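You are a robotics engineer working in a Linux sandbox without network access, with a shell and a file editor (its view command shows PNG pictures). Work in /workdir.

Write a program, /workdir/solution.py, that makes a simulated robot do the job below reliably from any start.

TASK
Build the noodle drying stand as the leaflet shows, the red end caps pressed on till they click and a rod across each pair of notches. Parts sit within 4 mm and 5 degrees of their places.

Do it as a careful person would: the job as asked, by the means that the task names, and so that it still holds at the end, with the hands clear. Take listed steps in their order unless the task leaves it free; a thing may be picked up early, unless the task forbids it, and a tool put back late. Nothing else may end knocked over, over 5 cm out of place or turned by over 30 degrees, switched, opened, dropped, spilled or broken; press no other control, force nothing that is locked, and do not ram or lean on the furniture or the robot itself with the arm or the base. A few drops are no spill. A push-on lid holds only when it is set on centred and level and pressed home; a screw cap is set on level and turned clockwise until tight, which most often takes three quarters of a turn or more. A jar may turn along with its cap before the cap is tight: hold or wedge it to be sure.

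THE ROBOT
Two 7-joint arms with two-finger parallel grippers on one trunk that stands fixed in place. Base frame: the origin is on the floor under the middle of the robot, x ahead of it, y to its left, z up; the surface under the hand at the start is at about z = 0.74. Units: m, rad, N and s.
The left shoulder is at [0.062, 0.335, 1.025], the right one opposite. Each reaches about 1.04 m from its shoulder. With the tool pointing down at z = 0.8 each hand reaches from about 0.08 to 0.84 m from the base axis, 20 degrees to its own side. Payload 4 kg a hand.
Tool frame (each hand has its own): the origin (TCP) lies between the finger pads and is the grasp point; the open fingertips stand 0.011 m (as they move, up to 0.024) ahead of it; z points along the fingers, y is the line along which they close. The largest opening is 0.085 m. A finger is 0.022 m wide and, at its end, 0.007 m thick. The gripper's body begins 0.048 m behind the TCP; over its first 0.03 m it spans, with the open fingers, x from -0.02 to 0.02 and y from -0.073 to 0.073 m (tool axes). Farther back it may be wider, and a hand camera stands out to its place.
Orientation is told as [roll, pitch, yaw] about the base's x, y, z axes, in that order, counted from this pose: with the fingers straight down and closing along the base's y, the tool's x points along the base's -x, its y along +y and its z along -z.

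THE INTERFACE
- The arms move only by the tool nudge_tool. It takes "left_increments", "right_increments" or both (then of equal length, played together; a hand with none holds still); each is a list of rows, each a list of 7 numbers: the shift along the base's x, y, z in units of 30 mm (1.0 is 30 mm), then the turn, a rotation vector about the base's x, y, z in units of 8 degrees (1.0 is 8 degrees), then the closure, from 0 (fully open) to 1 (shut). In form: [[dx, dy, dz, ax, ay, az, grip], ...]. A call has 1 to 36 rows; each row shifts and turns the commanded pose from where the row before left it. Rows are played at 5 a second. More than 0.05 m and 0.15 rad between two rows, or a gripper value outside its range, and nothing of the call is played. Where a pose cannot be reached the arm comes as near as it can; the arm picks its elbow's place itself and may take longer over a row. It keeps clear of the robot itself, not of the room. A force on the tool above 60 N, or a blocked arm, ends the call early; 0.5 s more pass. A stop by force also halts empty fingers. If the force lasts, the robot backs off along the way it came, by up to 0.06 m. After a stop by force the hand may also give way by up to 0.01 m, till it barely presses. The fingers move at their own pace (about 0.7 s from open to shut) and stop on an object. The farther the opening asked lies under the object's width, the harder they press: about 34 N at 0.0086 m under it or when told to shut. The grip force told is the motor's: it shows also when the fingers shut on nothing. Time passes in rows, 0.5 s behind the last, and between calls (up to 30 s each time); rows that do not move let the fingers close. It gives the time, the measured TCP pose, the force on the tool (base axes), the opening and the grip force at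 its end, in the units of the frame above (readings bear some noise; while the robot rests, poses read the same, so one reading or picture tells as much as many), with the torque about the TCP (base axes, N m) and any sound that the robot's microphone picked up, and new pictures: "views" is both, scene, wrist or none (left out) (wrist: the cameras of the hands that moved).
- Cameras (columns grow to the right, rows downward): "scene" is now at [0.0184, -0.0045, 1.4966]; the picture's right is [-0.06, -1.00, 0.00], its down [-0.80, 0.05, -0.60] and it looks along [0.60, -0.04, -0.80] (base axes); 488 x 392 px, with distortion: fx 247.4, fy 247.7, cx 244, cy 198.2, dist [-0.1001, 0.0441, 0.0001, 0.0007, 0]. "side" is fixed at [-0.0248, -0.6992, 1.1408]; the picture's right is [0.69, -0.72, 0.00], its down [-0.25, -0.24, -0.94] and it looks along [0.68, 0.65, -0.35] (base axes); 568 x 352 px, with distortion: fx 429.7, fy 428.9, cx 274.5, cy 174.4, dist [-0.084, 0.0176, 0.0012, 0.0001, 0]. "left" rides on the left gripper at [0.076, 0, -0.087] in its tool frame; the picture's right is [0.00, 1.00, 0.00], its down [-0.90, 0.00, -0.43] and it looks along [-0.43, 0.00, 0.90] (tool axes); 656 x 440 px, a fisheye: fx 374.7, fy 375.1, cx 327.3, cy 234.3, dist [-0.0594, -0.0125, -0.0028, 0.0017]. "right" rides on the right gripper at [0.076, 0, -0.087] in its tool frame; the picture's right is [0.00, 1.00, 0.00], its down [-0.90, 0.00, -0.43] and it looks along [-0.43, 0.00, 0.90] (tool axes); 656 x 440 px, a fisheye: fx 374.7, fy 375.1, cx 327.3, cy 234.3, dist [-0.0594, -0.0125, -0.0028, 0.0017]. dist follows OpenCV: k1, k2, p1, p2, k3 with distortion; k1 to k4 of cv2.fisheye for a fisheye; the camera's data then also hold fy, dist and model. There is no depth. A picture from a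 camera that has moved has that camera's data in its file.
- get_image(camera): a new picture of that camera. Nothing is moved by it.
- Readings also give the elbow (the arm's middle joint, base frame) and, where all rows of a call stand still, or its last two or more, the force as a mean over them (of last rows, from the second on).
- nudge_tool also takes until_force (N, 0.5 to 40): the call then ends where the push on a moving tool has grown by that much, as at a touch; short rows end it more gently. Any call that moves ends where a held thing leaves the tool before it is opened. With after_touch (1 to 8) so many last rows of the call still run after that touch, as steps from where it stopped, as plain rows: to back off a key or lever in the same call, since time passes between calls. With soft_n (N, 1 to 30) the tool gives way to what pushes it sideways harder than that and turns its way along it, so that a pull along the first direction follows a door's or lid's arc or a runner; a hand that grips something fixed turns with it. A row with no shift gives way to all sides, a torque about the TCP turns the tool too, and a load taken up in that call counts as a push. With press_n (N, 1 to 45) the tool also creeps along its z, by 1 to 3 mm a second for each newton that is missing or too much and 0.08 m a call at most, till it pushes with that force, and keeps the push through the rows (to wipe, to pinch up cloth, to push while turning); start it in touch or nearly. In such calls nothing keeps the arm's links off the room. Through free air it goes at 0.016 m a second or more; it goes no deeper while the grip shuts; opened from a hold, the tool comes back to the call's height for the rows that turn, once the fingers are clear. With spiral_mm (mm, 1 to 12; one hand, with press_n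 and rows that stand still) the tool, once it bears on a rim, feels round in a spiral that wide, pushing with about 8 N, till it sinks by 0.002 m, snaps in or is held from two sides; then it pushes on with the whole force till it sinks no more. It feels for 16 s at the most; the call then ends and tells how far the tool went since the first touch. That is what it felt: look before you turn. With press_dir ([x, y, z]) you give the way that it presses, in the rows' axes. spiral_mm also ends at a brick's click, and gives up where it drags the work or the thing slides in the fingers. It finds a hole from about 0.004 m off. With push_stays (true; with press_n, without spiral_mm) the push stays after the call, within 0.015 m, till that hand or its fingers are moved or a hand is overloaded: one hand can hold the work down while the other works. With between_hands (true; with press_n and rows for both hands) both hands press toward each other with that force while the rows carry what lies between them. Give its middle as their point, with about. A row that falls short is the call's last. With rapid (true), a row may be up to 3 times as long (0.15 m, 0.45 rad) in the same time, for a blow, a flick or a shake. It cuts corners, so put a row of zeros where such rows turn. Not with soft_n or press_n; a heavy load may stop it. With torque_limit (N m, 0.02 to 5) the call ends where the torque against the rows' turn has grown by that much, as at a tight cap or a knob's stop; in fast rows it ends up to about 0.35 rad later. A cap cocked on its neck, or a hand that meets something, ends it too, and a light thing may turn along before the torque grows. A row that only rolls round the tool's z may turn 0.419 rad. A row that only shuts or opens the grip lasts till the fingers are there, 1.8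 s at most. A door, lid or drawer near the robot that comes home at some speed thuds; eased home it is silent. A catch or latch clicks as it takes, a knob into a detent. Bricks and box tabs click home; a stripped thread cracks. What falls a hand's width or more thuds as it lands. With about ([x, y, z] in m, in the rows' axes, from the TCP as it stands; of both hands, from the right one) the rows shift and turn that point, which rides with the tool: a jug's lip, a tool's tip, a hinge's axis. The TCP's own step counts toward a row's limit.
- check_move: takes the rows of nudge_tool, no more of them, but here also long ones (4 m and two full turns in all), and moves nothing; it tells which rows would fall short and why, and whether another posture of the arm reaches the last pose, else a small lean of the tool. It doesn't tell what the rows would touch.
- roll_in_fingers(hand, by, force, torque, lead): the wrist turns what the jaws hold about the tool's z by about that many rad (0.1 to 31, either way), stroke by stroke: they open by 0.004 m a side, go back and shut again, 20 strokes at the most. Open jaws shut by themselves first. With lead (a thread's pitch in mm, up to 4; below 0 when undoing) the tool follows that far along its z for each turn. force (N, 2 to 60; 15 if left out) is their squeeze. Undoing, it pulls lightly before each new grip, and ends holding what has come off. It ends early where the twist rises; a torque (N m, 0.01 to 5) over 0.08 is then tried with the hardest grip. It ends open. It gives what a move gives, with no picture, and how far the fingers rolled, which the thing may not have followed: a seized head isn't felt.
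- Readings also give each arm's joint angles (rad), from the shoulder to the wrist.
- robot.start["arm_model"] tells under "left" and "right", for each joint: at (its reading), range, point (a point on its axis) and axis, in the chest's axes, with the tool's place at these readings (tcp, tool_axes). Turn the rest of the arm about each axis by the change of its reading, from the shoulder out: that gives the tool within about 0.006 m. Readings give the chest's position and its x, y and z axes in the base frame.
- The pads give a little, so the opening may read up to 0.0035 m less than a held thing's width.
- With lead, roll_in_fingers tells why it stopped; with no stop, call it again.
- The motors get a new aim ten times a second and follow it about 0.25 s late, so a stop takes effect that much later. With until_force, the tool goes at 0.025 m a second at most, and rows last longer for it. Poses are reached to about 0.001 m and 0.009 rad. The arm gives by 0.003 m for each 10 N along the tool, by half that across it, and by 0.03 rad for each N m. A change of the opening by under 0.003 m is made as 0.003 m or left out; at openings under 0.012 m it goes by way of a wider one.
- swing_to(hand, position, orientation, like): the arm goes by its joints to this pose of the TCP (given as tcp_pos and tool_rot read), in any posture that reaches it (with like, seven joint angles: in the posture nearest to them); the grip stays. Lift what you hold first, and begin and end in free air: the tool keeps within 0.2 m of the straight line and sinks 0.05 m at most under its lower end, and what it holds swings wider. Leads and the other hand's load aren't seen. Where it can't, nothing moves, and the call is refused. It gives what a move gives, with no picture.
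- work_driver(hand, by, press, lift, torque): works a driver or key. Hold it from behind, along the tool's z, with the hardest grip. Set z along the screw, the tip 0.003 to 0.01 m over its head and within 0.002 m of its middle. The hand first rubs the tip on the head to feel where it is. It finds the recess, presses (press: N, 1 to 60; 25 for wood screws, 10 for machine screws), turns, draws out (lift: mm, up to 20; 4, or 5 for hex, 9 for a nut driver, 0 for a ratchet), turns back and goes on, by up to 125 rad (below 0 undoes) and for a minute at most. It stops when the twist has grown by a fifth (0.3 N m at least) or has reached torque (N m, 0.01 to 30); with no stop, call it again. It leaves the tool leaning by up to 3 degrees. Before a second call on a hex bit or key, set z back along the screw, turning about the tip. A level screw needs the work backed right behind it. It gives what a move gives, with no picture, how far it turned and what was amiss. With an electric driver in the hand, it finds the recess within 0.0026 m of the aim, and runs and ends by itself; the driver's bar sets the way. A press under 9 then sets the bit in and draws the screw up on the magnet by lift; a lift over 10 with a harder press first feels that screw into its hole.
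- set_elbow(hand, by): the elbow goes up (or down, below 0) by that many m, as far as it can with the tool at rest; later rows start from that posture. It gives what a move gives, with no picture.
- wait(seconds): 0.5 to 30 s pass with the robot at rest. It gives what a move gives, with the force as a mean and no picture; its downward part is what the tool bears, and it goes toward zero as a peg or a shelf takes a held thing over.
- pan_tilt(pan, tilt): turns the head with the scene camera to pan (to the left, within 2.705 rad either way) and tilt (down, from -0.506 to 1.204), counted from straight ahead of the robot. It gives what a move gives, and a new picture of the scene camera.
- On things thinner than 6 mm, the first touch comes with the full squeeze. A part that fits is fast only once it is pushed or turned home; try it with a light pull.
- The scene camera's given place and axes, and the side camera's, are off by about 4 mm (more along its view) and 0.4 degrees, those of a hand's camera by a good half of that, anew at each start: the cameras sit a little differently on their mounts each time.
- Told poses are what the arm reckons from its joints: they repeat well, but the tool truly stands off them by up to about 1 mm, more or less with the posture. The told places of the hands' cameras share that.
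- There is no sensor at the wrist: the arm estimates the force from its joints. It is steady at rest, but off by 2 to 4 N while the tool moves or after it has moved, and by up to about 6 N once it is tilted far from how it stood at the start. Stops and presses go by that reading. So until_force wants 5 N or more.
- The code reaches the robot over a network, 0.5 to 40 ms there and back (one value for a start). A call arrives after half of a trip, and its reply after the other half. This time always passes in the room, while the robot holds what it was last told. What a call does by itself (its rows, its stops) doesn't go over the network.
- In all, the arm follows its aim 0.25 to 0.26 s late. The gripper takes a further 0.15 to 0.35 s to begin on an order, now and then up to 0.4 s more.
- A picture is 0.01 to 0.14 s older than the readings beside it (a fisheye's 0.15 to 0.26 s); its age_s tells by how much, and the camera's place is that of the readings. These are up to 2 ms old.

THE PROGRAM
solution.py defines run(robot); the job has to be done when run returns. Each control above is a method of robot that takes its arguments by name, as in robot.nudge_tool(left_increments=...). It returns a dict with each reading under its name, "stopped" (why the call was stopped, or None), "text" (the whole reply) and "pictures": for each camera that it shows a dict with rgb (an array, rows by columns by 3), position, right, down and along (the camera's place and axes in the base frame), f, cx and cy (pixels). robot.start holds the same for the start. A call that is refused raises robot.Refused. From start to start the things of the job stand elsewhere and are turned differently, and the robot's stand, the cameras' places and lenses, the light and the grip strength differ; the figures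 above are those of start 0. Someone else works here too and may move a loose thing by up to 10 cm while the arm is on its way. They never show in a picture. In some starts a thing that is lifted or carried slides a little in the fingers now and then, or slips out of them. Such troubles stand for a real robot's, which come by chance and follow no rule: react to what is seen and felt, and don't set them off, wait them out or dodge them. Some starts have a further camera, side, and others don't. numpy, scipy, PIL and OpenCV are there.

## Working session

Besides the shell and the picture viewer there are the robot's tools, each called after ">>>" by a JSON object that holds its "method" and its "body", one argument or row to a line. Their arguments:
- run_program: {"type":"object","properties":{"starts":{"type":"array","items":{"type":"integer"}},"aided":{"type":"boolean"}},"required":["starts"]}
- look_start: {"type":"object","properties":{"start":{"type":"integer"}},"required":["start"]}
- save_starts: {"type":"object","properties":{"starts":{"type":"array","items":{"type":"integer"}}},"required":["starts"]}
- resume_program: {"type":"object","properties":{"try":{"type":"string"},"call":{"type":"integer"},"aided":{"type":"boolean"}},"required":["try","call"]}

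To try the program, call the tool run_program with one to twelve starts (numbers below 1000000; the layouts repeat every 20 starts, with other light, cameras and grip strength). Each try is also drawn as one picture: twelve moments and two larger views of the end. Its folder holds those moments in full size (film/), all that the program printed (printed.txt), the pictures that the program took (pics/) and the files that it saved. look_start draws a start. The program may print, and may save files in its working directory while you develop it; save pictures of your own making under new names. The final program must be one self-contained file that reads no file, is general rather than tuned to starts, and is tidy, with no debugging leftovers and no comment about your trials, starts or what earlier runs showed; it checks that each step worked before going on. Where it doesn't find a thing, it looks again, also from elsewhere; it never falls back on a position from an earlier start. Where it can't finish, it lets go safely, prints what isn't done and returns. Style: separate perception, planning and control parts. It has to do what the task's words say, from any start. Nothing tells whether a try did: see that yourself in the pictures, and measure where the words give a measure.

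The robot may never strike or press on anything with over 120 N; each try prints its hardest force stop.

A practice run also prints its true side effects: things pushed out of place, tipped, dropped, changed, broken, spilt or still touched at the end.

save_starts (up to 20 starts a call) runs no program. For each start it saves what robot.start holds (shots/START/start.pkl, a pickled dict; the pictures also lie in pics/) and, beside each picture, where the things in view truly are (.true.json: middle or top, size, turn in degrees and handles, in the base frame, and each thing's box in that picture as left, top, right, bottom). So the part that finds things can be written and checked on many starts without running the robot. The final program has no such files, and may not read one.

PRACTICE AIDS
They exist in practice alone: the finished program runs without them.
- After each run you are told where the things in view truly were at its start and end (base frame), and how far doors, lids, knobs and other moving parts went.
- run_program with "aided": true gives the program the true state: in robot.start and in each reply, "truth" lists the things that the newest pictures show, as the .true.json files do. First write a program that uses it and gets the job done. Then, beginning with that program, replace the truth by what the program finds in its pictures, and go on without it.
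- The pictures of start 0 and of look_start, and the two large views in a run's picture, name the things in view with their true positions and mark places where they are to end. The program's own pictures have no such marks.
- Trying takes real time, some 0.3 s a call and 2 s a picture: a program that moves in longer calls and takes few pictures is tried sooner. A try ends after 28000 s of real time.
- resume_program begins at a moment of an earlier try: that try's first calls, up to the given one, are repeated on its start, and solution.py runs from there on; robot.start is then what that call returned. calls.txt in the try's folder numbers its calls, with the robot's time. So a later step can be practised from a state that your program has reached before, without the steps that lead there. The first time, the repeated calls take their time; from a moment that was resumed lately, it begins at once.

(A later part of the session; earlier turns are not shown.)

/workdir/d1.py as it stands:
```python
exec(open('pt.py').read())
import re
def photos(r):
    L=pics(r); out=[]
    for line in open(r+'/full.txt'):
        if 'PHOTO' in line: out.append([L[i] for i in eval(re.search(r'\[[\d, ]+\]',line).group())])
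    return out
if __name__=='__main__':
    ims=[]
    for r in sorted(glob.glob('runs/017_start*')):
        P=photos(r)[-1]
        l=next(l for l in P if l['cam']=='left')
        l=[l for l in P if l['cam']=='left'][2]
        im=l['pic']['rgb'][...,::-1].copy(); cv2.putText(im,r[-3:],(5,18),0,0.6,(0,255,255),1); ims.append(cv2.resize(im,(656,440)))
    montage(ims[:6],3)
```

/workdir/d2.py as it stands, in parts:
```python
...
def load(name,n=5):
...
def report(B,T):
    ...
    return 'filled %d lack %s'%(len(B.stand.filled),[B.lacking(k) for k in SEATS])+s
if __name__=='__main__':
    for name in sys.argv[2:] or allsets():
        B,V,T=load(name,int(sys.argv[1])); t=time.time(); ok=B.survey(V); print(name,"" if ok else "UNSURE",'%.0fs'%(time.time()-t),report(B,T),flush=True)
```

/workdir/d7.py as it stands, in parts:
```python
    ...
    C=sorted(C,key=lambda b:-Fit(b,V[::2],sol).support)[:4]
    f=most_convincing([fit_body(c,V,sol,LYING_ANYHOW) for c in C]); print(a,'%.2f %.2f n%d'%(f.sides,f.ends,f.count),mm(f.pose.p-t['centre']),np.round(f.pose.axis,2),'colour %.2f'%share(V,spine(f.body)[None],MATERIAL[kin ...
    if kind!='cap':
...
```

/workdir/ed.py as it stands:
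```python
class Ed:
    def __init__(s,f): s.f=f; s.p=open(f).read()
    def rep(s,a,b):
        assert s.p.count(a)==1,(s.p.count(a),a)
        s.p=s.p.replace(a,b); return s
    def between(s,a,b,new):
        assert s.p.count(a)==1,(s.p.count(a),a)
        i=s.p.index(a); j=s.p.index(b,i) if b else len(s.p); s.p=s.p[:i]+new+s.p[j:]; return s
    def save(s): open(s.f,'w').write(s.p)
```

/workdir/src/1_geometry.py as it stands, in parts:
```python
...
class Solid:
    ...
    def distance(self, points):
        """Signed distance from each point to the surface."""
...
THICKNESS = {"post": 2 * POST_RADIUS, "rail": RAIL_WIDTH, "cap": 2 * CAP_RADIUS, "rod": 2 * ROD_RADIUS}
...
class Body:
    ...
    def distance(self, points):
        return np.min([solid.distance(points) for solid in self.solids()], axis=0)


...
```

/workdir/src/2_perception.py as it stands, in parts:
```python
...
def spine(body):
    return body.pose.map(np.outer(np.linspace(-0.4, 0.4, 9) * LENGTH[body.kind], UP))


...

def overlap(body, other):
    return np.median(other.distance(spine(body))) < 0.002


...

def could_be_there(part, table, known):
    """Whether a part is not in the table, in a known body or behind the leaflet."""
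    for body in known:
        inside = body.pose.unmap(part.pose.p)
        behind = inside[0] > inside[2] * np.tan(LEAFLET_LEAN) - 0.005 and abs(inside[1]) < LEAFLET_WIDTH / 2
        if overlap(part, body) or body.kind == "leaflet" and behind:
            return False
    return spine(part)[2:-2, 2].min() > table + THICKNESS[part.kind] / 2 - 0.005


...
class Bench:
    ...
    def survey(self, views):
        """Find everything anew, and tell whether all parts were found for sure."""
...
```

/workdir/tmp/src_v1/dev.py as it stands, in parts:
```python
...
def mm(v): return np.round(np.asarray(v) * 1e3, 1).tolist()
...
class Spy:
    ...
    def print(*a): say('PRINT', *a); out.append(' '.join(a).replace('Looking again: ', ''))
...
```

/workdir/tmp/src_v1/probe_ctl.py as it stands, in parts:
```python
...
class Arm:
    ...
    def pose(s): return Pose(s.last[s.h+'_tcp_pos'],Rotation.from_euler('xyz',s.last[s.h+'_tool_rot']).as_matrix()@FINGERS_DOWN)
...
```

```bash
cd /workdir && python - <<'E'
from ed import Ed
e=Ed('src/2_perception.py')
e.rep('''def overlap(body, other):
    return np.median(other.distance(spine(body))) < 0.002
''','''def overlap(part, other):
    return np.percentile(other.distance(spine(part)), 30) < THICKNESS[part.kind] / 2 - 0.003
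''')
e.rep('''def could_be_there(part, table, known):
    """Whether a part is not in the table, in a known body or behind the leaflet."""
''','''def could_be_there(part, table, known):
    """Whether a part is not in the table, in a known body or behind the leaflet."""
''')
e.save()
exec(open('d2.py').read().split("if __name__=='__main__':\n    for name")[0])
_ex=examine
def examine(trials,views,table,known):
    f=_ex(trials,views,table,known)
    if f and f.body.kind in sys.argv+['post']: print('  ',np.round(f.pose.p,3),np.round(f.pose.axis,2),'%.2f %.2f n%d'%(f.sides,f.ends,f.count),'leaf',mm(known[1].distance(spine(f.body))[[0,4,8]]))
    return f
for name in ('d309b','d317a','d317b'):
    B,V,T=load(name,12); ok=B.survey(V); print(name,ok,report(B,T))
E
```

```text
   [ 0.608 -0.337  0.83 ] [0. 0. 1.] 0.79 0.72 n965 leaf [110.1, 125.8, 146.4]
   [0.572 0.161 0.76 ] [ 0.93  0.33 -0.17] 0.84 0.75 n1180 leaf [149.0, 80.2, 12.7]
   [0.476 0.06  0.776] [-0.16  0.99  0.02] 0.65 0.65 n1369 leaf [166.0, 177.9, 189.8]
   [0.476 0.06  0.776] [-0.16  0.99  0.02] 0.62 0.68 n1352 leaf [165.6, 177.7, 189.9]
   [0.476 0.06  0.776] [-0.16  0.99  0.02] 0.65 0.67 n1351 leaf [165.9, 177.9, 189.8]
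   [ 0.35  -0.345  0.758] [-0.97 -0.09 -0.22] 0.81 0.83 n880 leaf [252.0, 318.7, 387.8]
   [0.476 0.06  0.776] [-0.16  0.99  0.02] 0.63 0.67 n1353 leaf [165.7, 177.8, 189.9]
   [0.476 0.06  0.776] [-0.16  0.99  0.02] 0.64 0.67 n1351 leaf [165.7, 177.8, 189.8]
   [0.476 0.06  0.776] [-0.16  0.99  0.02] 0.63 0.68 n1351 leaf [165.7, 177.8, 189.9]
   [0.424 0.229 0.753] [-0.01  1.   -0.01] 0.65 0.57 n631 leaf [225.8, 231.2, 256.6]
   [0.476 0.06  0.776] [-0.16  0.99  0.02] 0.65 0.65 n1369 leaf [166.0, 177.9, 189.8]
   [0.476 0.06  0.776] [-0.16  0.99  0.02] 0.62 0.68 n1352 leaf [165.6, 177.7, 189.9]
   [0.476 0.06  0.776] [-0.16  0.99  0.02] 0.65 0.67 n1351 leaf [165.9, 177.9, 189.8]
   [0.476 0.06  0.776] [-0.16  0.99  0.02] 0.63 0.67 n1353 leaf [165.7, 177.8, 189.9]
   [0.476 0.06  0.776] [-0.16  0.99  0.02] 0.64 0.67 n1351 leaf [165.7, 177.8, 189.8]
   [0.476 0.06  0.776] [-0.16  0.99  0.02] 0.63 0.68 n1351 leaf [165.7, 177.8, 189.9]
   [0.424 0.229 0.753] [-0.01  1.   -0.01] 0.65 0.57 n631 leaf [225.8, 231.2, 256.6]
d309b False filled 0 lack [0, 0, 0, 0]
   [0.374 0.14  0.752] [ 0.   -1.    0.03] 0.69 0.56 n922 leaf [267.2, 234.0, 221.0]
   [0.375 0.141 0.755] [ 0.01 -1.    0.06] 0.66 0.53 n992 leaf [267.0, 233.6, 220.3]
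   [ 0.534 -0.207  0.776] [0.36 0.93 0.02] 0.68 0.71 n1072 leaf [94.1, 70.5, 47.1]
   [ 0.534 -0.207  0.777] [0.36 0.93 0.01] 0.59 0.75 n1105 leaf [93.9, 70.4, 47.1]
d317a False filled 3 lack [0, 0, 0, 0]
   [ 0.54  -0.209  0.776] [0.37 0.93 0.01] 0.68 0.70 n969 leaf [88.7, 64.8, 40.9]
   [ 0.54  -0.209  0.776] [0.37 0.93 0.01] 0.68 0.70 n948 leaf [88.7, 64.7, 40.8]
   [ 0.54  -0.209  0.776] [0.37 0.93 0.01] 0.68 0.70 n978 leaf [89.0, 65.2, 41.5]
   [ 0.54  -0.209  0.776] [0.37 0.93 0.01] 0.68 0.71 n977 leaf [89.1, 65.3, 41.6]
   [0.375 0.133 0.754] [-0.01 -1.    0.  ] 0.69 0.52 n738 leaf [262.7, 231.7, 221.6]
   [ 0.54  -0.209  0.776] [0.37 0.93 0.01] 0.68 0.70 n979 leaf [89.2, 65.5, 41.8]
   [0.374 0.141 0.752] [ 0.   -1.    0.05] 0.64 0.56 n940 leaf [268.1, 234.8, 221.6]
   [0.373 0.13  0.748] [0.01 1.   0.05] 0.64 0.60 n762 leaf [223.2, 232.6, 262.8]
   [0.373 0.145 0.747] [ 0.   -1.    0.05] 0.69 0.54 n921 leaf [271.8, 237.7, 223.3]
d317b False filled 3 lack [0, 0, 1, 0]
```

```bash
cd /workdir && grep -l "left the tool" runs/*/full.txt | while read f; do echo $f; grep -B4 "left the tool" $f | grep -E "left the tool|    (left|right) |lined|load" | cut -c1-130; done
```

```text
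runs/010_start14/full.txt
 200.1 right move [0.5125, -0.3324, 0.8506] err [  -1.9   -1.9 -139.4] F [0.4, 1.1, -2.4] w 0.0 stopped in row 3 (right hand): the
runs/015_start100/full.txt
 206.0 c121     right 11 [0.4038, -0.0231, 0.7662] F [-0.4, -0.7, -0.9] w 0.0353  
 208.4 c123     right 3 [0.4035, -0.0225, 0.7741] F [-2.4, -0.2, -2.2] w 0.0221  
 209.7 c124     right 3 [0.4035, -0.0232, 0.825] F [-0.7, -1.4, -1.4] w 0.0 stopped in row 3 (right hand): the held thing left the
runs/015_start101/full.txt
 227.9 c131     right 11 [0.4572, -0.0489, 0.7655] F [-0.2, 0.4, 1.1] w 0.0352  
 230.4 c133     right 3 [0.4576, -0.0494, 0.774] F [-1.1, -0.1, -0.9] w 0.0221  
 231.7 c134     right 3 [0.4569, -0.0493, 0.8238] F [-0.1, -0.3, 0.7] w 0.0 stopped in row 3 (right hand): the held thing left the
runs/017_start300/full.txt
 213.8 c121     right 11 [0.4022, -0.0231, 0.7671] F [-0.7, -1.1, 0.6] w 0.0352  
 216.3 c123     right 3 [0.403, -0.0237, 0.7751] F [-1.0, -1.2, -1.2] w 0.0221  
 217.3 c124     right 3 [0.4024, -0.0238, 0.8255] F [0.5, -2.4, 0.4] w 0.0 stopped in row 3 (right hand): the held thing left the 
runs/017_start317/full.txt
 118.8 c63     right 10 [0.4483, -0.438, 0.8837] F [1.4, 0.3, 0.8] w 0.0283  
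 123.3 c65     right 12 [0.4482, -0.4378, 0.917] F [1.8, 0.6, 0.6] w 0.0161  
 126.4 c67     right 15 [0.4292, -0.1639, 0.9416] F [3.2, 0.0, -1.2] w 0.0 stopped in row 9 (right hand): the held thing left the 
```

```bash
cd /workdir; ls; wc -l src/*; cat mk.sh
```

```text
__pycache__
c1.py
camlib.py
d1.py
d2.py
d3.py
d4.py
d5.py
d6.py
d7.py
ed.py
exp1.py
exp2.py
exp3.py
exp4.py
exp5.py
exp6.py
exp7.py
final.py
ik_test.py
jl.py
lib0.py
m1.py
m2.py
m3.py
m4.py
mk.sh
par.sh
pics
pt.py
runs
shots
show.py
solution.py
src
start0
t1.py
t2.py
t3.py
t4.py
t5.py
t6.py
t7.py
t8.py
t9.py
tmp
tools_util.py
up.py
v1.py
v2.py
v3.py
v4.py
v5.py
v6.py
v7.py
v8.py
v9.py
   285 src/1_geometry.py
   879 src/2_perception.py
   385 src/3_planning.py
   118 src/4_control.py
   400 src/5_job.py
    82 src/dev.py
    71 src/probe_ctl.py
    34 src/x_drop.py
     1 src/x_short.py
  2255 total
#!/bin/bash
# mk.sh: final program;  mk.sh dev [extra]: with the logging wrapper
cd /workdir; cat src/[1-5]_*.py > final.py; cp final.py solution.py
[ -n "$1" ] && cat src/dev.py $2 >> solution.py
python -m py_compile solution.py; wc -l final.py
```

```bash
cd /workdir; cat src/5_job.py
```

```text
# =============================================================================
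# The job: fill the seats in the leaflet's order, and look anew after any mishap
# =============================================================================

MOST_MISHAPS, MOST_TRIES = 24, 8        # in all, and over one seat
PRESSES, DRAG_FORCE = (15, 28, 45), 7
SEATING_OFFSETS = (0, 0, 0.0025, -0.0025, 0.005, -0.005)

# Views for the left hand, mirrored for the right: (target from the base's middle, lean, yaw, distance).
BASE_VIEWS = [
    ((0, 0), (0, 0), 1.6, 0.40), ((0, 0), (0, -0.5), 1.6, 0.34), ((0, 0), (-0.5, -0.1), 2.4, 0.32),
    ((0, 0), (0, -0.1), 3.1, 0.30), ((0, 0), (0.3, -0.2), 3.6, 0.34),
]
SURVEY_VIEWS = [
    ((0, 0.04), (0, -0.2), 4.7, 0.37), ((0, 0.26), (0, -0.2), 4.7, 0.37), ((-0.15, 0), (0, 0), 3.1, 0.37),
    ((-0.08, 0.27), (0, 0), 3.1, 0.37), ((0.05, 0.28), (-0.2, -0.1), 1.6, 0.37),
]
SEARCH_VIEWS = [
    ((0, 0), (0, -0.7), 3.1, 0.35), ((0, 0.05), (-0.5, 0), 4.7, 0.33), ((-0.15, 0.2), (0, 0), 1.6, 0.35),
    ((0.2, 0.3), (0, -0.3), 1.6, 0.38), ((0.2, 0.3), (0, -0.3), 0.5, 0.38), ((0, 0.45), (0, 0), 1.6, 0.38),
    ((-0.1, 0.45), (0, 0), 3.1, 0.38),
]


class Impasse(Exception):
    """The job cannot be taken any further."""


class Job:
    def __init__(self, robot):
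        self.robot = robot
        self.arms = [Arm(robot, hand) for hand in ("left", "right")]
        self.bench = None
        self.active = None          # the arm that is away from its home
        self.way_back = []          # shifts that lead the active hand out from among the things
        self.origin = None          # where the held part came from
        self.keep_high = True       # while it is not known what stands where
        self.clicked = set()
        self.shunned = []           # grasps that were tried and came to nothing

    # ---- getting about ----

    def space(self, but=None):
        if self.keep_high:
            return Space(self.bench.bodies() if self.bench else [], NOMINAL_TABLE + POST_LENGTH)
        return Space(self.bench.bodies(but), self.bench.table, self.bench.clutter)

    def travel(self, arm, goal):
        if self.active not in (None, arm):
            self.park(self.active)
        self.active = arm
        way = route(arm.posture, goal, self.space(), arm.opening, arm.load)
        if way is None:
            raise Mishap("no free way was found")
        arm.move(way)

    def park(self, arm):
        self.travel(arm, arm.home)
        if arm.twisted and not arm.load:
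            arm.unwind()
        self.active = None

    def back_out(self, arm):
        while self.way_back:
            arm.shift(self.way_back.pop(0))

    def let_go(self, arm, way_out):
        opening, arm.load = THICKNESS[arm.load.kind] + FINGER_PLAY, None
        self.way_back = [way_out]
        arm.grip(opening)
        self.back_out(arm)

    # ---- looking ----

    def take_views(self, arm, stations):
        views, base = [], self.bench.stand.pose
        for (x, y), (roll, pitch), yaw, distance in stations:
            stops = viewpoints(base.p + (x, arm.side * y, 0), (arm.side * roll, pitch), arm.side * yaw, distance)
            _, stop = easiest(arm.posture, stops, self.space(), FULL_OPENING, 8)
            if stop:
                self.travel(arm, stop.tool)
                arm.grip(FULL_OPENING)
                views.append(arm.look())
        return views

    def find_bench(self):
        """Find the base roughly, and the leaflet, with the head's camera."""
        for arm in self.arms:
            self.park(arm)
        for pan, tilt in ((0, 0.95), (0.4, 0.95), (-0.4, 0.95), (0, 0.65)):
            view = View(self.robot.pan_tilt(pan=pan, tilt=tilt)["pictures"]["scene"])
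            fit = fit_body(Body("base", find_base(view)), [view], (), LYING_FLAT + [0, 0, 0.01, 0, 0, 0])
            if fit.sides > 0.6:
                self.bench = Bench(Pose([*fit.pose.p[:2], NOMINAL_TABLE + BASE_SIZE[2] / 2], fit.pose.R))
                view.materials = materials(view.rgb, table_colour([view], fit.pose))
                self.bench.leaflet = find_leaflet([view], fit.pose)
                return
        raise Impasse("the base was not found")

    def learn_camera(self, arm):
        """Find how the hand's camera sits and sees colours, from views of the base. Gives the survey's views."""
        close = self.take_views(arm, BASE_VIEWS)
        wide = self.take_views(arm, SURVEY_VIEWS)
        for view in close:
            rough = fit_body(Body("base", find_base(view)), [view], (), LYING_FLAT, reaches=(12, 8, 6, 4, 2))
            result = calibrate(close + wide, rough.pose) if rough.sides > 0.7 else None
            if result:
                arm.mount, base = result
                arm.table_colour = table_colour(close + wide, base)
                self.bench.stand, self.bench.table = Body("base", base), base.p[2] - BASE_SIZE[2] / 2
                return [arm.develop(view) for view in wide]
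        raise Mishap(f"the {arm.hand} hand's camera did not make out the base")

    def take_stock(self, thorough):
        """Look over the whole bench, and from more places if asked to or if a part is not to be seen."""
        self.keep_high = True
        if self.bench is None:
            self.find_bench()
        views = []
        arms = sorted(self.arms, key=lambda arm: arm is not self.active)
        for arm in arms:
            views += self.learn_camera(arm) if arm.table_colour is None else self.take_views(arm, SURVEY_VIEWS)
        self.bench.survey(views)
        for arm in reversed(arms):
            if thorough or any(self.bench.lacking(kind) for kind in SEATS):
                more = self.take_views(arm, SEARCH_VIEWS)
                self.bench.survey(views + more)
                views += more
        self.clicked &= set(self.bench.stand.filled)
        self.keep_high = False

    def look_again_for_stand(self, arm):
        """The stand is not where it was: find it from higher up."""
        arm.shift(0.1 * UP)
        views = [arm.look()]
        for idle in self.arms if not self.bench.refit_stand(views, search=True) else ():
            if idle is not arm:
                if not self.bench.refit_stand(self.take_views(idle, SURVEY_VIEWS), search=True):
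                    raise Mishap("the stand was lost from sight")

    # ---- fetching ----

    def choose(self, parts, goals_for):
        """The arm, the part and the grasp by which one of the parts gets most easily to one of its goals."""
        pairs = list(itertools.product(self.arms, parts))
        pairs.sort(key=lambda pair: np.linalg.norm(pair[1].pose.p - pair[0].home.p))
        choice = None
        for bound in (1.5, 4.0, 25.0):
            for arm, part in pairs:
                change = 0.7 * (arm is not self.active) + 6 * max(-arm.side * part.pose.p[1] - 0.05, 0)
                cost, stop = plan_fetch(arm.posture, part, goals_for(part), self.space(part),
                                        self.bench.floor_under(part), self.shunned, bound - change)
                if stop:
                    bound, choice = cost + change - 0.3, (arm, part, stop)
            if choice:
                break
        return choice

    def pick(self, arm, part, stop):
        """Look at the part from close by, grasp it, and lift it free."""
        kind, others = part.kind, solids_of(self.bench.bodies(part))
        self.shunned.append(stop.tool)
        arm.grip(THICKNESS[kind] + FINGER_PLAY)
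        self.travel(arm, stop.entry)
        near = STANDOFF * unit(stop.way_out)
        self.way_back = [stop.way_out - near]
        if np.linalg.norm(self.way_back[0]) > 0.001:
            arm.go(stop.tool.shifted(near))
        fit = fit_body(part, [arm.look()], others)
        if not fit.good or misfit(fit.body, part)[0] > 0.008:
            self.shunned.pop()
            raise Mishap(f"a {kind} is not where it was")
        grasp = fit.pose @ part.pose.inverse() @ stop.tool
        arm.go(grasp.shifted(0.6 * near))
        self.way_back = [stop.way_out]
        if arm.feel(grasp) > 0.003:
            raise Mishap(f"the fingers met something on their way to a {kind}")
        arm.grip(0.0)
        if not -0.0045 < arm.width - THICKNESS[kind] < 0.003:
            arm.grip(THICKNESS[kind] + FINGER_PLAY)
            raise Mishap(f"the fingers did not close on a {kind}")
        self.bench.loose.remove(part)
        arm.load, self.origin = in_hand(fit.body, arm.tool), fit.body
        if arm.feel(arm.tool.shifted(first_lift(part)), LIFT_FORCE) > 0.006:
            self.let_go(arm, stop.way_out)
            raise Mishap(f"a {kind} does not come free")
        self.way_back = [stop.way_out * (0.3 if stop.way_out[2] > 0.99 * STANDOFF and is_upright(part) else 1)]
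        self.back_out(arm)
        self.shunned.pop()

    def set_down(self, arm, goals):
        """Lay the held part down at one of the goals."""
        _, stop = easiest(arm.posture, releases(goals, arm.load), self.space(), THICKNESS[arm.load.kind] + FINGER_PLAY)
        if stop is None:
            raise Mishap(f"no place was found to lay a {arm.load.kind} down")
        self.travel(arm, stop.tool.shifted(0.035 * UP))
        self.way_back = [0.035 * UP]
        arm.feel(stop.tool.shifted(-0.001 * UP))
        self.let_go(arm, stop.way_out)

    def resting_places(self, part):
        return resting_places(part, self.space(part), self.bench.area)

    def plan_touch(self, stops, space, opening):
        """The arm and the stop with which one of the stops is reached most easily."""
        plans = [(*easiest(arm.posture, stops, space, opening), arm) for arm in self.arms]
        _, stop, arm = min(plans, key=lambda plan: plan[0] + 2 * (plan[2] is not self.active))
        return arm, stop

    def drag(self, part):
        """Slide a part under the fingertips to where there is room to grasp it. Tells whether it was tried."""
        space, opening = self.space(part), STRADDLE[part.kind]
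        shift = way_to_room(part, space, self.bench.area)
        if shift is None:
            return False
        stops = [stop for stop in straddles(part) if space.crowding(stop.tool, [shift / 2, shift], opening) < np.inf]
        arm, stop = self.plan_touch(stops, space, opening)
        if stop is None:
            return False
        arm.grip(opening)
        self.travel(arm, stop.entry)
        arm.go(stop.tool.shifted(0.2 * stop.way_out))
        self.way_back = [stop.way_out]
        arm.feel(stop.tool.shifted(-0.1 * stop.way_out))
        arm.press(DRAG_FORCE, shift)
        self.back_out(arm)
        return True

    # ---- placing ----

    def plan_release(self, arm, seat, staying):
        present = arm.tool @ arm.load.pose if staying else None
        goals = [(0, pose) for pose in alike(self.bench.stand.seated(seat), present)]
        stops = releases(goals, arm.load, arm.tool if staying else None)
        _, stop = easiest(arm.posture, stops, self.space(), THICKNESS[seat[0]] + FINGER_PLAY)
        if stop is None:
            raise Mishap(f"the {seat[0]} cannot be brought to its seat as it is held")
        return stop

    def line_up(self, arm, seat, stop):
        """Hold the part just over its seat, as both are seen. Gives the stop for seating it."""
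        height = (SINKING[seat[0]] + HOVER) * UP
        for _ in range(5):
            hover = stop.tool.shifted(height)
            if (pose_gaps(arm.tool, hover) < (0.02, 0.2)).all():
                arm.go(hover)
            else:
                self.travel(arm, hover)
            view = arm.look()
            held = fit_load(arm.load, view)
            if held.sides > 0.6:
                arm.load = held.body.at(view.tool.inverse() @ held.pose)
            seen = self.bench.refit_stand([view], held.body.solids())
            if not seen:
                self.look_again_for_stand(arm)
            stop = self.plan_release(arm, seat, seen)
            if seen and (pose_gaps(hover, stop.tool.shifted(height)) < (0.005, 0.04)).all():
                return stop
        raise Mishap(f"the {seat[0]} could not be lined up with its seat")

    def lower(self, arm, stop, offset):
        """Lower the part till it touches, and tell whether it has sunk into its seat."""
        kind = arm.load.kind
        tip = arm.load.pose.map(-LENGTH[kind] / 2 * UP * (kind in ("post", "cap")))
        target = stop.tool.map(tip) + offset * unit(np.cross(stop.tool.R[:, 1], UP))
        over = stop.tool.shifted(target - stop.tool.map(tip) + (SINKING[kind] + 0.006) * UP)
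        arm.go(over)
        self.way_back = [(SINKING[kind] + HOVER) * UP]
        aside = (target - arm.tool.map(tip)) * (1, 1, 0)
        start = arm.tool.shifted(aside)
        end = start.shifted((target[2] - start.map(tip)[2] - 0.002) * UP)
        arm.play([start] + sweep(start, end, stride=FEELING_STRIDE), until_force=TOUCH_FORCE)
        return arm.tool.map(tip)[2] - target[2] < min(0.5 * SINKING[kind], 0.005)

    def place(self, arm, seat):
        kind = seat[0]
        stop = self.plan_release(arm, seat, False)
        arm.clicked = False
        for offset in SEATING_OFFSETS:
            stop = self.line_up(arm, seat, stop)
            if self.lower(arm, stop, offset * (kind != "rod")):
                break
            self.way_back = []
            arm.go(stop.tool.shifted((SINKING[kind] + HOVER) * UP))
        else:
            raise Mishap(f"a {kind} does not go into its seat")
        self.bench.stand = self.bench.stand.including(seat)
        self.let_go(arm, stop.way_out)
        if arm.clicked and kind == "cap":
            self.clicked.add(seat)
        view = arm.look()
        self.bench.refit_stand([view])
        if not self.bench.check_seat(seat, [view]):
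            raise Mishap(f"a {kind} is not seen to sit right")

    def press_home(self, seat):
        """Press a cap with the shut fingertips till it clicks."""
        top = self.bench.stand.seated(seat).pose.p + (CAP_LENGTH / 2 + 0.006) * UP
        leans = [np.zeros(3)] + [0.25 * heading(spin) for spin in SPINS[::3]]
        axes = [tool_axes(lean, spin) for lean in leans for spin in SPINS[::2]]
        stops = [Stop(Pose(top - fingertip(0) * R[:, 2], R), way_out=0.015 * UP) for R in axes]
        arm, stop = self.plan_touch(stops, self.space(), 0.0)
        if stop is None:
            raise Impasse("a cap cannot be reached for pressing")
        arm.grip(0.0)
        self.travel(arm, stop.entry)
        arm.go(stop.tool)
        arm.clicked, self.way_back = False, [0.03 * UP]
        arm.feel(stop.tool.shifted(-0.008 * UP))
        for force in PRESSES:
            if not arm.clicked:
                arm.press(force)
        self.back_out(arm)
        if not arm.clicked:
            raise Mishap("a cap did not click")
        self.clicked.add(seat)

    # ---- the whole ----

    def open_seats(self):
        filled = self.bench.stand.filled if self.bench else ()
        return [seat for seat in ORDER if seat not in filled or seat[0] == "cap" and seat not in self.clicked]

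    def fill(self, seat):
        if seat in self.bench.stand.filled:
            return self.press_home(seat)
        kind = seat[0]
        if self.active and self.active.twisted:
            self.park(self.active)
        goals = [(0, pose) for pose in alike(self.bench.stand.seated(seat))]
        parts = [part for part in self.bench.loose if part.kind == kind]
        for group in (list(filter(self.bench.is_in_the_way, parts)), parts):
            choice = self.choose(group, lambda part: goals)
            if choice:
                self.pick(*choice)
                return self.place(choice[0], seat)
            choice = self.choose(group, self.resting_places)
            if choice:
                arm, part, stop = choice
                places = self.resting_places(part)
                self.pick(arm, part, stop)
                self.set_down(arm, places)
                raise Mishap(f"a {kind} had to be laid down anew")
            if any(self.drag(part) for part in group):
                raise Mishap(f"a {kind} had to be drawn clear")
        raise Mishap(f"no {kind} was found that can be grasped")

    def free_hands(self):
        """Back the working hand out, and have it lay down what it holds."""
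        arm = self.active
        if arm:
            if arm.opening == 0 and not arm.load:
                arm.rest(1.5)
            self.back_out(arm)
            if arm.load:
                self.keep_high = False
                self.set_down(arm, [(0, self.origin.pose)] + self.resting_places(self.origin))

    def build(self):
        """Work till a look over the whole stand shows every seat filled."""
        setbacks = []
        for _ in range(MOST_MISHAPS):
            try:
                self.free_hands()
                self.take_stock(thorough=setbacks.count(self.open_seats()) % 3 == 2)
                if not self.open_seats():
                    return
                while self.open_seats():
                    self.fill(self.open_seats()[0])
            except Mishap as mishap:
                print(f"Looking again: {mishap}.")
                setbacks.append(self.open_seats())
                if setbacks.count(setbacks[-1]) > MOST_TRIES:
                    break
        raise Impasse("too many things went wrong")

    def withdraw(self):
        """Leave with empty hands, well clear of the stand."""
        for _ in range(3):
            try:
                self.free_hands()
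                self.keep_high = True
                if self.active:
                    self.park(self.active)
                return
            except Mishap as mishap:
                print(f"On withdrawing: {mishap}.")


def run(robot):
    job = Job(robot)
    try:
        job.build()
    except Impasse as impasse:
        print(f"Giving up: {impasse}.")
    job.withdraw()
    undone = ", ".join(f"{kind} {number + 1}" for kind, number in job.open_seats())
    print(f"Not done: {undone}." if undone else "The stand is built.")
```

```bash
cd /workdir; cat src/3_planning.py
```

```text
# =============================================================================
# Planning: reach, clearance, grasps, releases, routes and viewpoints
# =============================================================================
# Options are weighed by a cost without unit: 1 is a slight drawback, 5 a last resort.

FINGER_PLAY = 0.013         # how much wider than a part the fingers open
FLOOR_GAP = 0.0017          # between a fingertip and what the part lies on
LEAST_GAP, EASY_GAP, TRAVEL_GAP = 0.001, 0.012, 0.018
HOVER = 0.012               # between a held part and its seat's mouth, for the last look
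STANDOFF = 0.05             # between the open hand and its grasp, for the last look
ROW_STRIDE = (0.045, 0.13)
JOINT_COMFORT = np.array([0.4, 0.3, 0.4, 0.5, 0.4, 0.25, 0.4])      # wanted distance from a joint's limit
LOWEST_VIEW, OVER_THE_STAND, HIGHEST_ROUTE = 0.975, 0.99, 1.2

# How far a part sinks from its first touch to its seat.
SINKING = {"post": HOLE_DEPTH, "rail": PIN_LENGTH, "cap": PIN_LENGTH - RAIL_HEIGHT, "rod": NOTCH_DEPTH}

# Grasps: places along the part (a rod's towards the camera), and how far the fingertips reach past them.
GRASP_PLACES = {"post": (0.043, 0.015), "rail": (0.0, 0.036, -0.036), "cap": (0.0,), "rod": (0.012, 0.022, 0.032)}
GRASP_DEPTHS = {"post": (0.0135, 0.005), "rail": (0.006,), "cap": (0.007, 0.003), "rod": (0.008, 0.005)}
GRASP_TILTS = (0.0, 0.25, -0.25, 0.5, -0.5, 0.8, -0.8, 1.1, -1.1)
GRASP_ROLLS = (0.0, 0.25, -0.25, 0.5, -0.5)
STRADDLE = {"post": 0.008, "rail": 0.0, "cap": 0.011, "rod": 0.006}      # openings for dragging a part
SPINS = np.arange(24) * np.pi / 12


def sweep(start, goal, laps=0, stride=ROW_STRIDE):
    """The poses on the straight way to the goal, turning about the vertical by so many more laps."""
    (lean, yaw), (goal_lean, goal_yaw) = lean_and_yaw(start.R), lean_and_yaw(goal.R)
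    shift, leaning, swing = goal.p - start.p, goal_lean - lean, wrap(goal_yaw - yaw) + 2 * np.pi * laps
    count = int(max(np.linalg.norm(shift) / stride[0], (np.linalg.norm(leaning) + abs(swing)) / stride[1])) + 1
    return [Pose(start.p + t * shift, tool_axes(lean + t * leaning, yaw + t * swing))
            for t in np.arange(1, count + 1) / count]


def pose_error(pose, goal):
    return np.r_[goal.p - pose.p, turn_vector(goal.R @ pose.R.T)]


def pose_gaps(pose, goal):
    """The distance and the angle between two poses."""
    return np.linalg.norm(pose_error(pose, goal).reshape(2, 3), axis=1)


class Chain:
    """An arm's joints, to foresee how it will follow a way."""

    def __init__(self, start, hand):
        model = start["arm_model"][hand]
        chest = Pose(start["chest position"], Rotation.from_matrix(np.transpose(start["chest axes"])).as_matrix())
        self.rest, self.limits = np.array(model["at"]), np.array(model["range"])
        self.points, self.axes = chest.map(model["point"]), unit(np.array(model["axis"])) @ chest.R.T
        self.tool = chest @ Pose(model["tcp"], Rotation.from_matrix(np.transpose(model["tool_axes"])).as_matrix())

    def forward(self, joints):
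        """The tool's pose and its Jacobian."""
        place, axes, points, hinges = np.zeros(3), np.eye(3), [], []
        for point, hinge, R in zip(self.points, self.axes, turn(self.axes * (joints - self.rest)[:, None])):
            points.append(place + axes @ point)
            hinges.append(axes @ hinge)
            axes = axes @ R
            place = points[-1] - axes @ point
        tool = Pose(place, axes) @ self.tool
        return tool, np.hstack([np.cross(hinges, tool.p - points), hinges]).T

    def follow(self, joints, poses):
        """The strain of following the poses with the least motion of the joints, and the joints at the end."""
        worst = 0.0
        for pose in poses + 3 * poses[-1:]:
            tool, jacobian = self.forward(joints)
            error = pose_error(tool, pose)
            joints = joints + jacobian.T @ np.linalg.solve(jacobian @ jacobian.T + 2e-4 * np.eye(6), error)
            spare = np.minimum(joints - self.limits[:, 0], self.limits[:, 1] - joints)
            if spare[[3, 5, 6]].min() < -0.1:
                return np.inf, joints
            worst = max(worst, 3 * (np.maximum(1 - spare / JOINT_COMFORT, 0) ** 2).sum())
        return (worst if np.abs(error).max() < 0.002 and spare[[3, 5, 6]].min() > 0.03 else np.inf), joints


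class Posture:
    """An arm with its tool's pose and its joint angles, as it is or as it will be."""

    def __init__(self, chain, tool, joints):
        self.chain, self.tool, self.joints = chain, tool, np.array(joints)

    def reach(self, goal):
        """The strain of going to the goal the better way round, the laps for that, and the posture there."""
        swing = wrap(lean_and_yaw(goal.R)[1] - lean_and_yaw(self.tool.R)[1])
        best = np.inf, 0, self
        for laps in (0, -1 if swing > 0 else 1):
            detour = 0.06 * abs(swing + 2 * np.pi * laps)
            if detour < best[0]:
                strain, joints = self.chain.follow(self.joints, sweep(self.tool, goal, laps, (0.08, 0.3)))
                if strain + detour < best[0]:
                    best = strain + detour, laps, Posture(self.chain, goal, joints)
        return best


class Space:
    """What a hand and its load have to keep clear of: the table, known bodies and clutter."""

    def __init__(self, bodies, table, clutter=np.zeros((0, 3))):
        self.table, self.clutter = table, cKDTree(clutter)
        self.pieces = [piece.solids() for body in bodies for piece in body.pieces()]
        self.bounds = []
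        for solids in self.pieces:
            corners = [s.pose.p + sign * np.abs(s.pose.R) @ s.half for s in solids for sign in (1, -1)]
            self.bounds.append((np.min(corners, axis=0) - 0.03, np.max(corners, axis=0) + 0.03))

    def gaps(self, points, margins=0.0):
        """The points' least distance from each body that is near them."""
        margins = np.broadcast_to(margins, len(points))
        lowest, highest = points.min(0), points.max(0)
        gaps = [np.inf]
        for solids, (low, high) in zip(self.pieces, self.bounds):
            if (low < highest).all() and (high > lowest).all():
                near = ((points > low) & (points < high)).all(1)
                if near.any():
                    gaps.append(min((solid.distance(points[near]) - margins[near]).min() for solid in solids))
        return np.array(gaps)

    def clutter_gap(self, points):
        low = points[points[:, 2] < self.table + 0.06]
        return self.clutter.query(low, distance_upper_bound=0.03)[0].min(initial=np.inf)

    def crowding(self, tool, shifts, opening):
        """The cost of having the hand at this pose and at these shifts from it."""
        points, margins = hand_points(millimetres(opening))
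        points = tool.map(points)
        if points[:, 2].min() < self.table + LEAST_GAP or self.gaps(points, margins).min() < LEAST_GAP:
            return np.inf
        points = np.vstack([points] + [points + shift for shift in shifts])
        gaps = self.gaps(points, np.tile(margins, len(shifts) + 1))
        if gaps.min() < LEAST_GAP:
            return np.inf
        tightness = np.maximum(1 - np.r_[gaps, self.clutter_gap(points)] / EASY_GAP, 0)
        return (3 * tightness ** 2 + 6 * tightness ** 8).sum()

    def lets_pass(self, tool, opening, load):
        """Whether the hand and its load (a body in the tool's frame, or None) can travel through this pose."""
        points, margins = hand_points(millimetres(opening))
        if load:
            carried = load.pose.map(part_points(load.kind))
            points, margins = np.vstack([points, carried]), np.r_[margins, np.zeros(len(carried))]
        points = tool.map(points)
        return min(points[:, 2].min() - self.table, self.clutter_gap(points),
                   self.gaps(points, margins).min()) > TRAVEL_GAP


def route(posture, goal, space, opening, load):
    """The way to the goal: up to the lowest height at which it is free, across, and down."""
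    start, laps = posture.tool, posture.reach(goal)[1]
    for rise in np.arange(0, HIGHEST_ROUTE - min(start.p[2], goal.p[2]), 0.015):
        height = min(start.p[2], goal.p[2]) + rise
        first, last = (pose.shifted(max(height - pose.p[2], 0) * UP) for pose in (start, goal))
        across = sweep(first, last, laps)
        if all(space.lets_pass(pose, opening, load) for pose in [last, first] + across[:-1]):
            break
    else:
        return None
    pause = [first] if height > start.p[2] else []
    return sweep(start, first) + pause + across + (sweep(last, last) + sweep(last, goal)) * int(height > goal.p[2])


class Stop:
    """A pose for the tool, the shift by which it backs out of there, and what choosing it costs."""

    def __init__(self, tool, cost=0.0, way_out=None):
        self.tool = tool
        self.way_out = STANDOFF * along_pads(tool.R[:, 1]) if way_out is None else way_out
        self.cost = cost + 2 * np.arccos(np.clip(-tool.axis[2], -1, 1)) ** 2

    @property
    def entry(self):
        return self.tool.shifted(self.way_out)

    @property
    def overhead(self):
        """The entry, raised to where a load passes over the stand."""
        return self.entry.shifted(max(OVER_THE_STAND - self.entry.p[2], 0) * UP)

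    def shifts(self):
        """Shifts from the stop along the way out, and on upward."""
        count = int(np.ceil(np.linalg.norm(self.way_out) / 0.026))
        out = np.outer(np.arange(1, count + 1) / count, self.way_out)
        return np.vstack([out, self.way_out + np.outer((0.04, 0.09, 0.15), UP)])


def along_pads(closing):
    """The steepest direction in the plane of the pads."""
    return unit(UP - closing * closing[2])


def easiest(posture, stops, space, opening, bound=np.inf, onward=None):
    """The cost of the stop that is cheapest with crowding and strain, and that stop (None: none under bound).

    onward(stop, posture there, bound) tells the cost of what has to follow.
    """
    best = None
    for stop in sorted(stops, key=lambda stop: stop.cost):
        cost = stop.cost
        if cost >= bound:
            break
        cost += space.crowding(stop.tool, stop.shifts(), opening)
        if cost >= bound:
            continue
        strain, _, there = posture.reach(stop.tool)
        cost += strain
        if cost < bound:
            cost += 0.5 * there.reach(stop.overhead)[0] + (onward(stop, there, bound - cost) if onward else 0)
        if cost < bound:
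            bound, best = cost, stop
    return (bound if best else np.inf), best


def round_closing_lines(part):
    axis = part.pose.axis
    if is_upright(part):
        return [unit(np.cross(axis, heading(spin))) for spin in SPINS[::2]]
    return [turn(roll * axis) @ unit(np.cross(axis, s * UP)) for s in (1, -1) for roll in GRASP_ROLLS]


def closing_lines(part):
    """The directions along which the fingers may close on a part."""
    if part.kind == "rail":
        return [s * line for line in part.pose.R.T[:2] if abs(line[2]) < 0.75 for s in (1, -1)]
    return round_closing_lines(part)


def grasp_axes(closing, tilt):
    """The tool's axes with the fingers as steep as they can be on that line, then tilted about it."""
    ahead = turn(tilt * closing) @ -along_pads(closing)
    return np.column_stack([np.cross(closing, ahead), closing, ahead])


def fingertips(opening, reach):
    """The corners of the fingertips in the tool's frame."""
    return np.array([(x, s * y, reach) for x in both(FINGER_WIDTH) for s in (1, -1)
                     for y in (opening / 2, opening / 2 + 0.007)])


def grasps(part, floor):
    """Every grasp of a part that keeps the fingertips over the floor and has enough of it between the pads."""
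    kind, axis = part.kind, part.pose.axis
    tip = fingertip(THICKNESS[kind])
    tips = fingertips(THICKNESS[kind] + FINGER_PLAY, tip)
    for closing, tilt in itertools.product(closing_lines(part), GRASP_TILTS):
        axes, up = grasp_axes(closing, tilt), along_pads(closing)
        ahead = axes[:, 2]
        across = np.cross(closing, axis)
        across = across if across @ ahead > 0 else -across
        for (i, place), (j, depth) in itertools.product(enumerate(GRASP_PLACES[kind]), enumerate(GRASP_DEPTHS[kind])):
            point = part.pose.p + axis * (place * np.sign(axes[:, 0] @ axis) if kind == "rod" else place)
            tool = Pose(point - (tip - depth) * ahead, axes)
            tool = tool.shifted(up * max(floor + FLOOR_GAP - tool.map(tips)[:, 2].min(), 0) / up[2])
            bite = ((tool.map(tips) - point) @ across).max()
            if bite > 0.0035:
                cost = 0.4 * (i + j + (tilt != 0)) + max(1 - bite / 0.007, 0)
                yield Stop(tool, cost)
                if abs(tilt) > 0.4:
                    yield Stop(tool, cost + 1, -0.15 * ahead)


def in_hand(part, tool):
    """The part in the tool's frame, as the closing pads leave it: in the middle and square to them."""
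    pose = tool.inverse() @ part.pose
    axis = unit(pose.axis * (1, 0, 1))
    x = np.cross(Y, axis)
    if part.kind == "rail":
        x = max((x, -x, Y, -Y), key=lambda way: way @ pose.R[:, 0])
    return Body(part.kind, Pose(pose.p * (1, 0, 1), axes_along(axis, x)))


def alike(part, present=None):
    """The poses in which a part is as good as in its own; a round one's spins count from its present pose."""
    flips = (0, np.pi) if part.kind in ("rail", "rod") else (0,)
    if part.kind == "rail":
        return [part.pose.spun(flip * X) for flip in flips]
    x = (present or part.pose).R[:, 0]
    ways = [Pose(part.pose.p, axes_along(part.pose.spun(flip * X).axis, x)) for flip in flips]
    return [way.spun(spin * UP) for way in ways for spin in SPINS]


def releases(goals, load, tool=None):
    """The stops at which the load is at one of the (cost, pose) goals; turning from the tool's pose costs."""
    stops = []
    for cost, pose in goals:
        there = pose @ load.pose.inverse()
        if there.axis[2] < 0.1 and abs(there.R[2, 1]) < 0.9:
            stops.append(Stop(there, cost + (min(3 * pose_gaps(tool, there)[1], 1) if tool else 0)))
    return stops


def first_lift(part):
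    """How far a part has to rise to be free of a hole or a pin."""
    return (0.008 + SINKING[part.kind] * (part.kind == "post" and is_upright(part) or part.pose.p[2] > 0.87)) * UP


def plan_fetch(posture, part, goals, space, floor, shunned, bound):
    """The cost and the stop of the best grasp from which the part can be taken to one of the goals."""
    opening, itself = THICKNESS[part.kind] + FINGER_PLAY, Space([part], -np.inf)
    points = part.pose.map(part_points(part.kind)) + first_lift(part)

    def onward(stop, there, bound):
        hand, margins = hand_points(millimetres(opening))
        way = np.vstack([np.outer(np.linspace(0, 1, 8), stop.way_out), stop.way_out + np.outer(np.arange(10), 0.018 * UP)])
        if (itself.gaps(stop.tool.map(hand), margins).min() < 0.002
                or space.gaps(np.vstack([points + shift for shift in way])).min() < -0.0015):
            return np.inf
        return easiest(there, releases(goals, in_hand(part, stop.tool)), space, opening, bound)[0]

    stops = list(grasps(part, floor))
    for stop in stops:
        stop.cost += 2 * sum((pose_gaps(stop.tool, pose) < (0.02, 0.2)).all() for pose in shunned)
    return easiest(posture, stops, space, opening, bound, onward)


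def resting_places(part, space, area):
    """(cost, pose) of free places in the area at which the part would lie better than it does."""
    def free(points, gap):
        return (area.find_simplex(points[:, :2]) >= 0).all() and min(space.gaps(points).min(), space.clutter_gap(points)) > gap

    kind, axis = part.kind, part.pose.axis
    low = space.table + THICKNESS[kind] / 2
    grid = Plan(part.pose.p, 0.5, 0.025).points(low).reshape(-1, 3)
    grid = grid[np.argsort(np.linalg.norm(grid - part.pose.p, axis=1))]
    spots = [spot for spot in grid if free(spot[None], 0.029)]
    lying = [axes_along(heading(spin)) for spin in SPINS[::3]]
    if kind == "cap":
        ways = [(0, low, axes_along(UP, heading(spin))) for spin in SPINS[::3]]
        ways += [(3, low, R @ turn(flip * UP)) for R in lying for flip in (0, np.pi) if axis[2] < 0.5]
    elif kind == "rail":
        ways = [(0, space.table + RAIL_HEIGHT / 2, R) for R in lying]
        rolls = (0.6, -0.6) if part.pose.R[2, 0] > -0.5 else (2.17, -2.17)
        ways += [(3, low + 0.014, R @ turn(roll * UP)) for R in lying for roll in rolls]
    else:
        ways = [(0, low, R @ turn(flip * UP)) for R in lying for flip in (0, np.pi)]
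    goals = []
    for cost, z, R in ways:
        poses = (Pose((*spot[:2], z), R) for spot in spots)
        roomy = (pose for pose in poses if free(pose.map(part_points(kind)), 0.018))
        goals += [(cost, pose) for pose in itertools.islice(roomy, 0, 13, 6)]
    return goals


def straddles(part):
    """Stops at which the fingertips, nearly shut, bear on top of a part."""
    tips = fingertips(STRADDLE[part.kind], fingertip(0))
    stops = []
    for closing, tilt in itertools.product(round_closing_lines(part), GRASP_TILTS):
        axes = grasp_axes(closing, tilt)
        for place in (0, 0.2, -0.2, 0.35, -0.35) if not is_upright(part) else (0,):
            top = part.pose.p + place * LENGTH[part.kind] * part.pose.axis
            top = top + 0.45 * THICKNESS[part.kind] * (UP if part.kind == "rail" else along_pads(closing))
            offsets = tips @ axes.T
            lowest = offsets[offsets @ along_pads(closing) < (offsets @ along_pads(closing)).min() + 0.002]
            stops.append(Stop(Pose(top - lowest.mean(0), axes), 5 * abs(place), 0.04 * along_pads(closing)))
    return stops


def way_to_room(part, space, area):
    """The level shift that gives a hemmed-in part the most room, or None."""
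    points = part.pose.map(part_points(part.kind))
    best, most = None, 0.0
    for spin, distance in itertools.product(SPINS, (0.03, 0.05, 0.08)):
        shift = distance * heading(spin)
        swept = np.vstack([points + t * shift for t in np.linspace(0.1, 1, 10)])
        if space.gaps(swept).min() > -0.0015 and (area.find_simplex(points[:, :2] + shift[:2]) >= 0).mean() > 0.6:
            room = min(space.gaps(points + shift).min(), space.clutter_gap(points + shift), 0.03) - 0.05 * distance
            best, most = (shift, room) if room > most else (best, most)
    return best


def viewpoints(target, lean, yaw, distance):
    """Stops from which the hand's camera sees the target, near to a wanted lean and yaw."""
    aim = CAMERA_PLACE + distance * CAMERA_AIM
    stops = []
    for dx, dy, swing in itertools.product(np.linspace(-0.6, 0.6, 9), np.linspace(-0.6, 0.6, 9), (0, 0.5, -0.5)):
        axes = tool_axes(np.array([lean[0] + dx, lean[1] + dy, 0]), yaw + swing)
        tool = Pose(target - axes @ aim, axes)
        stops.append(Stop(tool.shifted(tool.axis * max(LOWEST_VIEW - tool.p[2], 0) / tool.axis[2]), 0, 0.001 * UP))
        stops[-1].cost = 5 * (dx * dx + dy * dy) + abs(swing)
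    return stops
```

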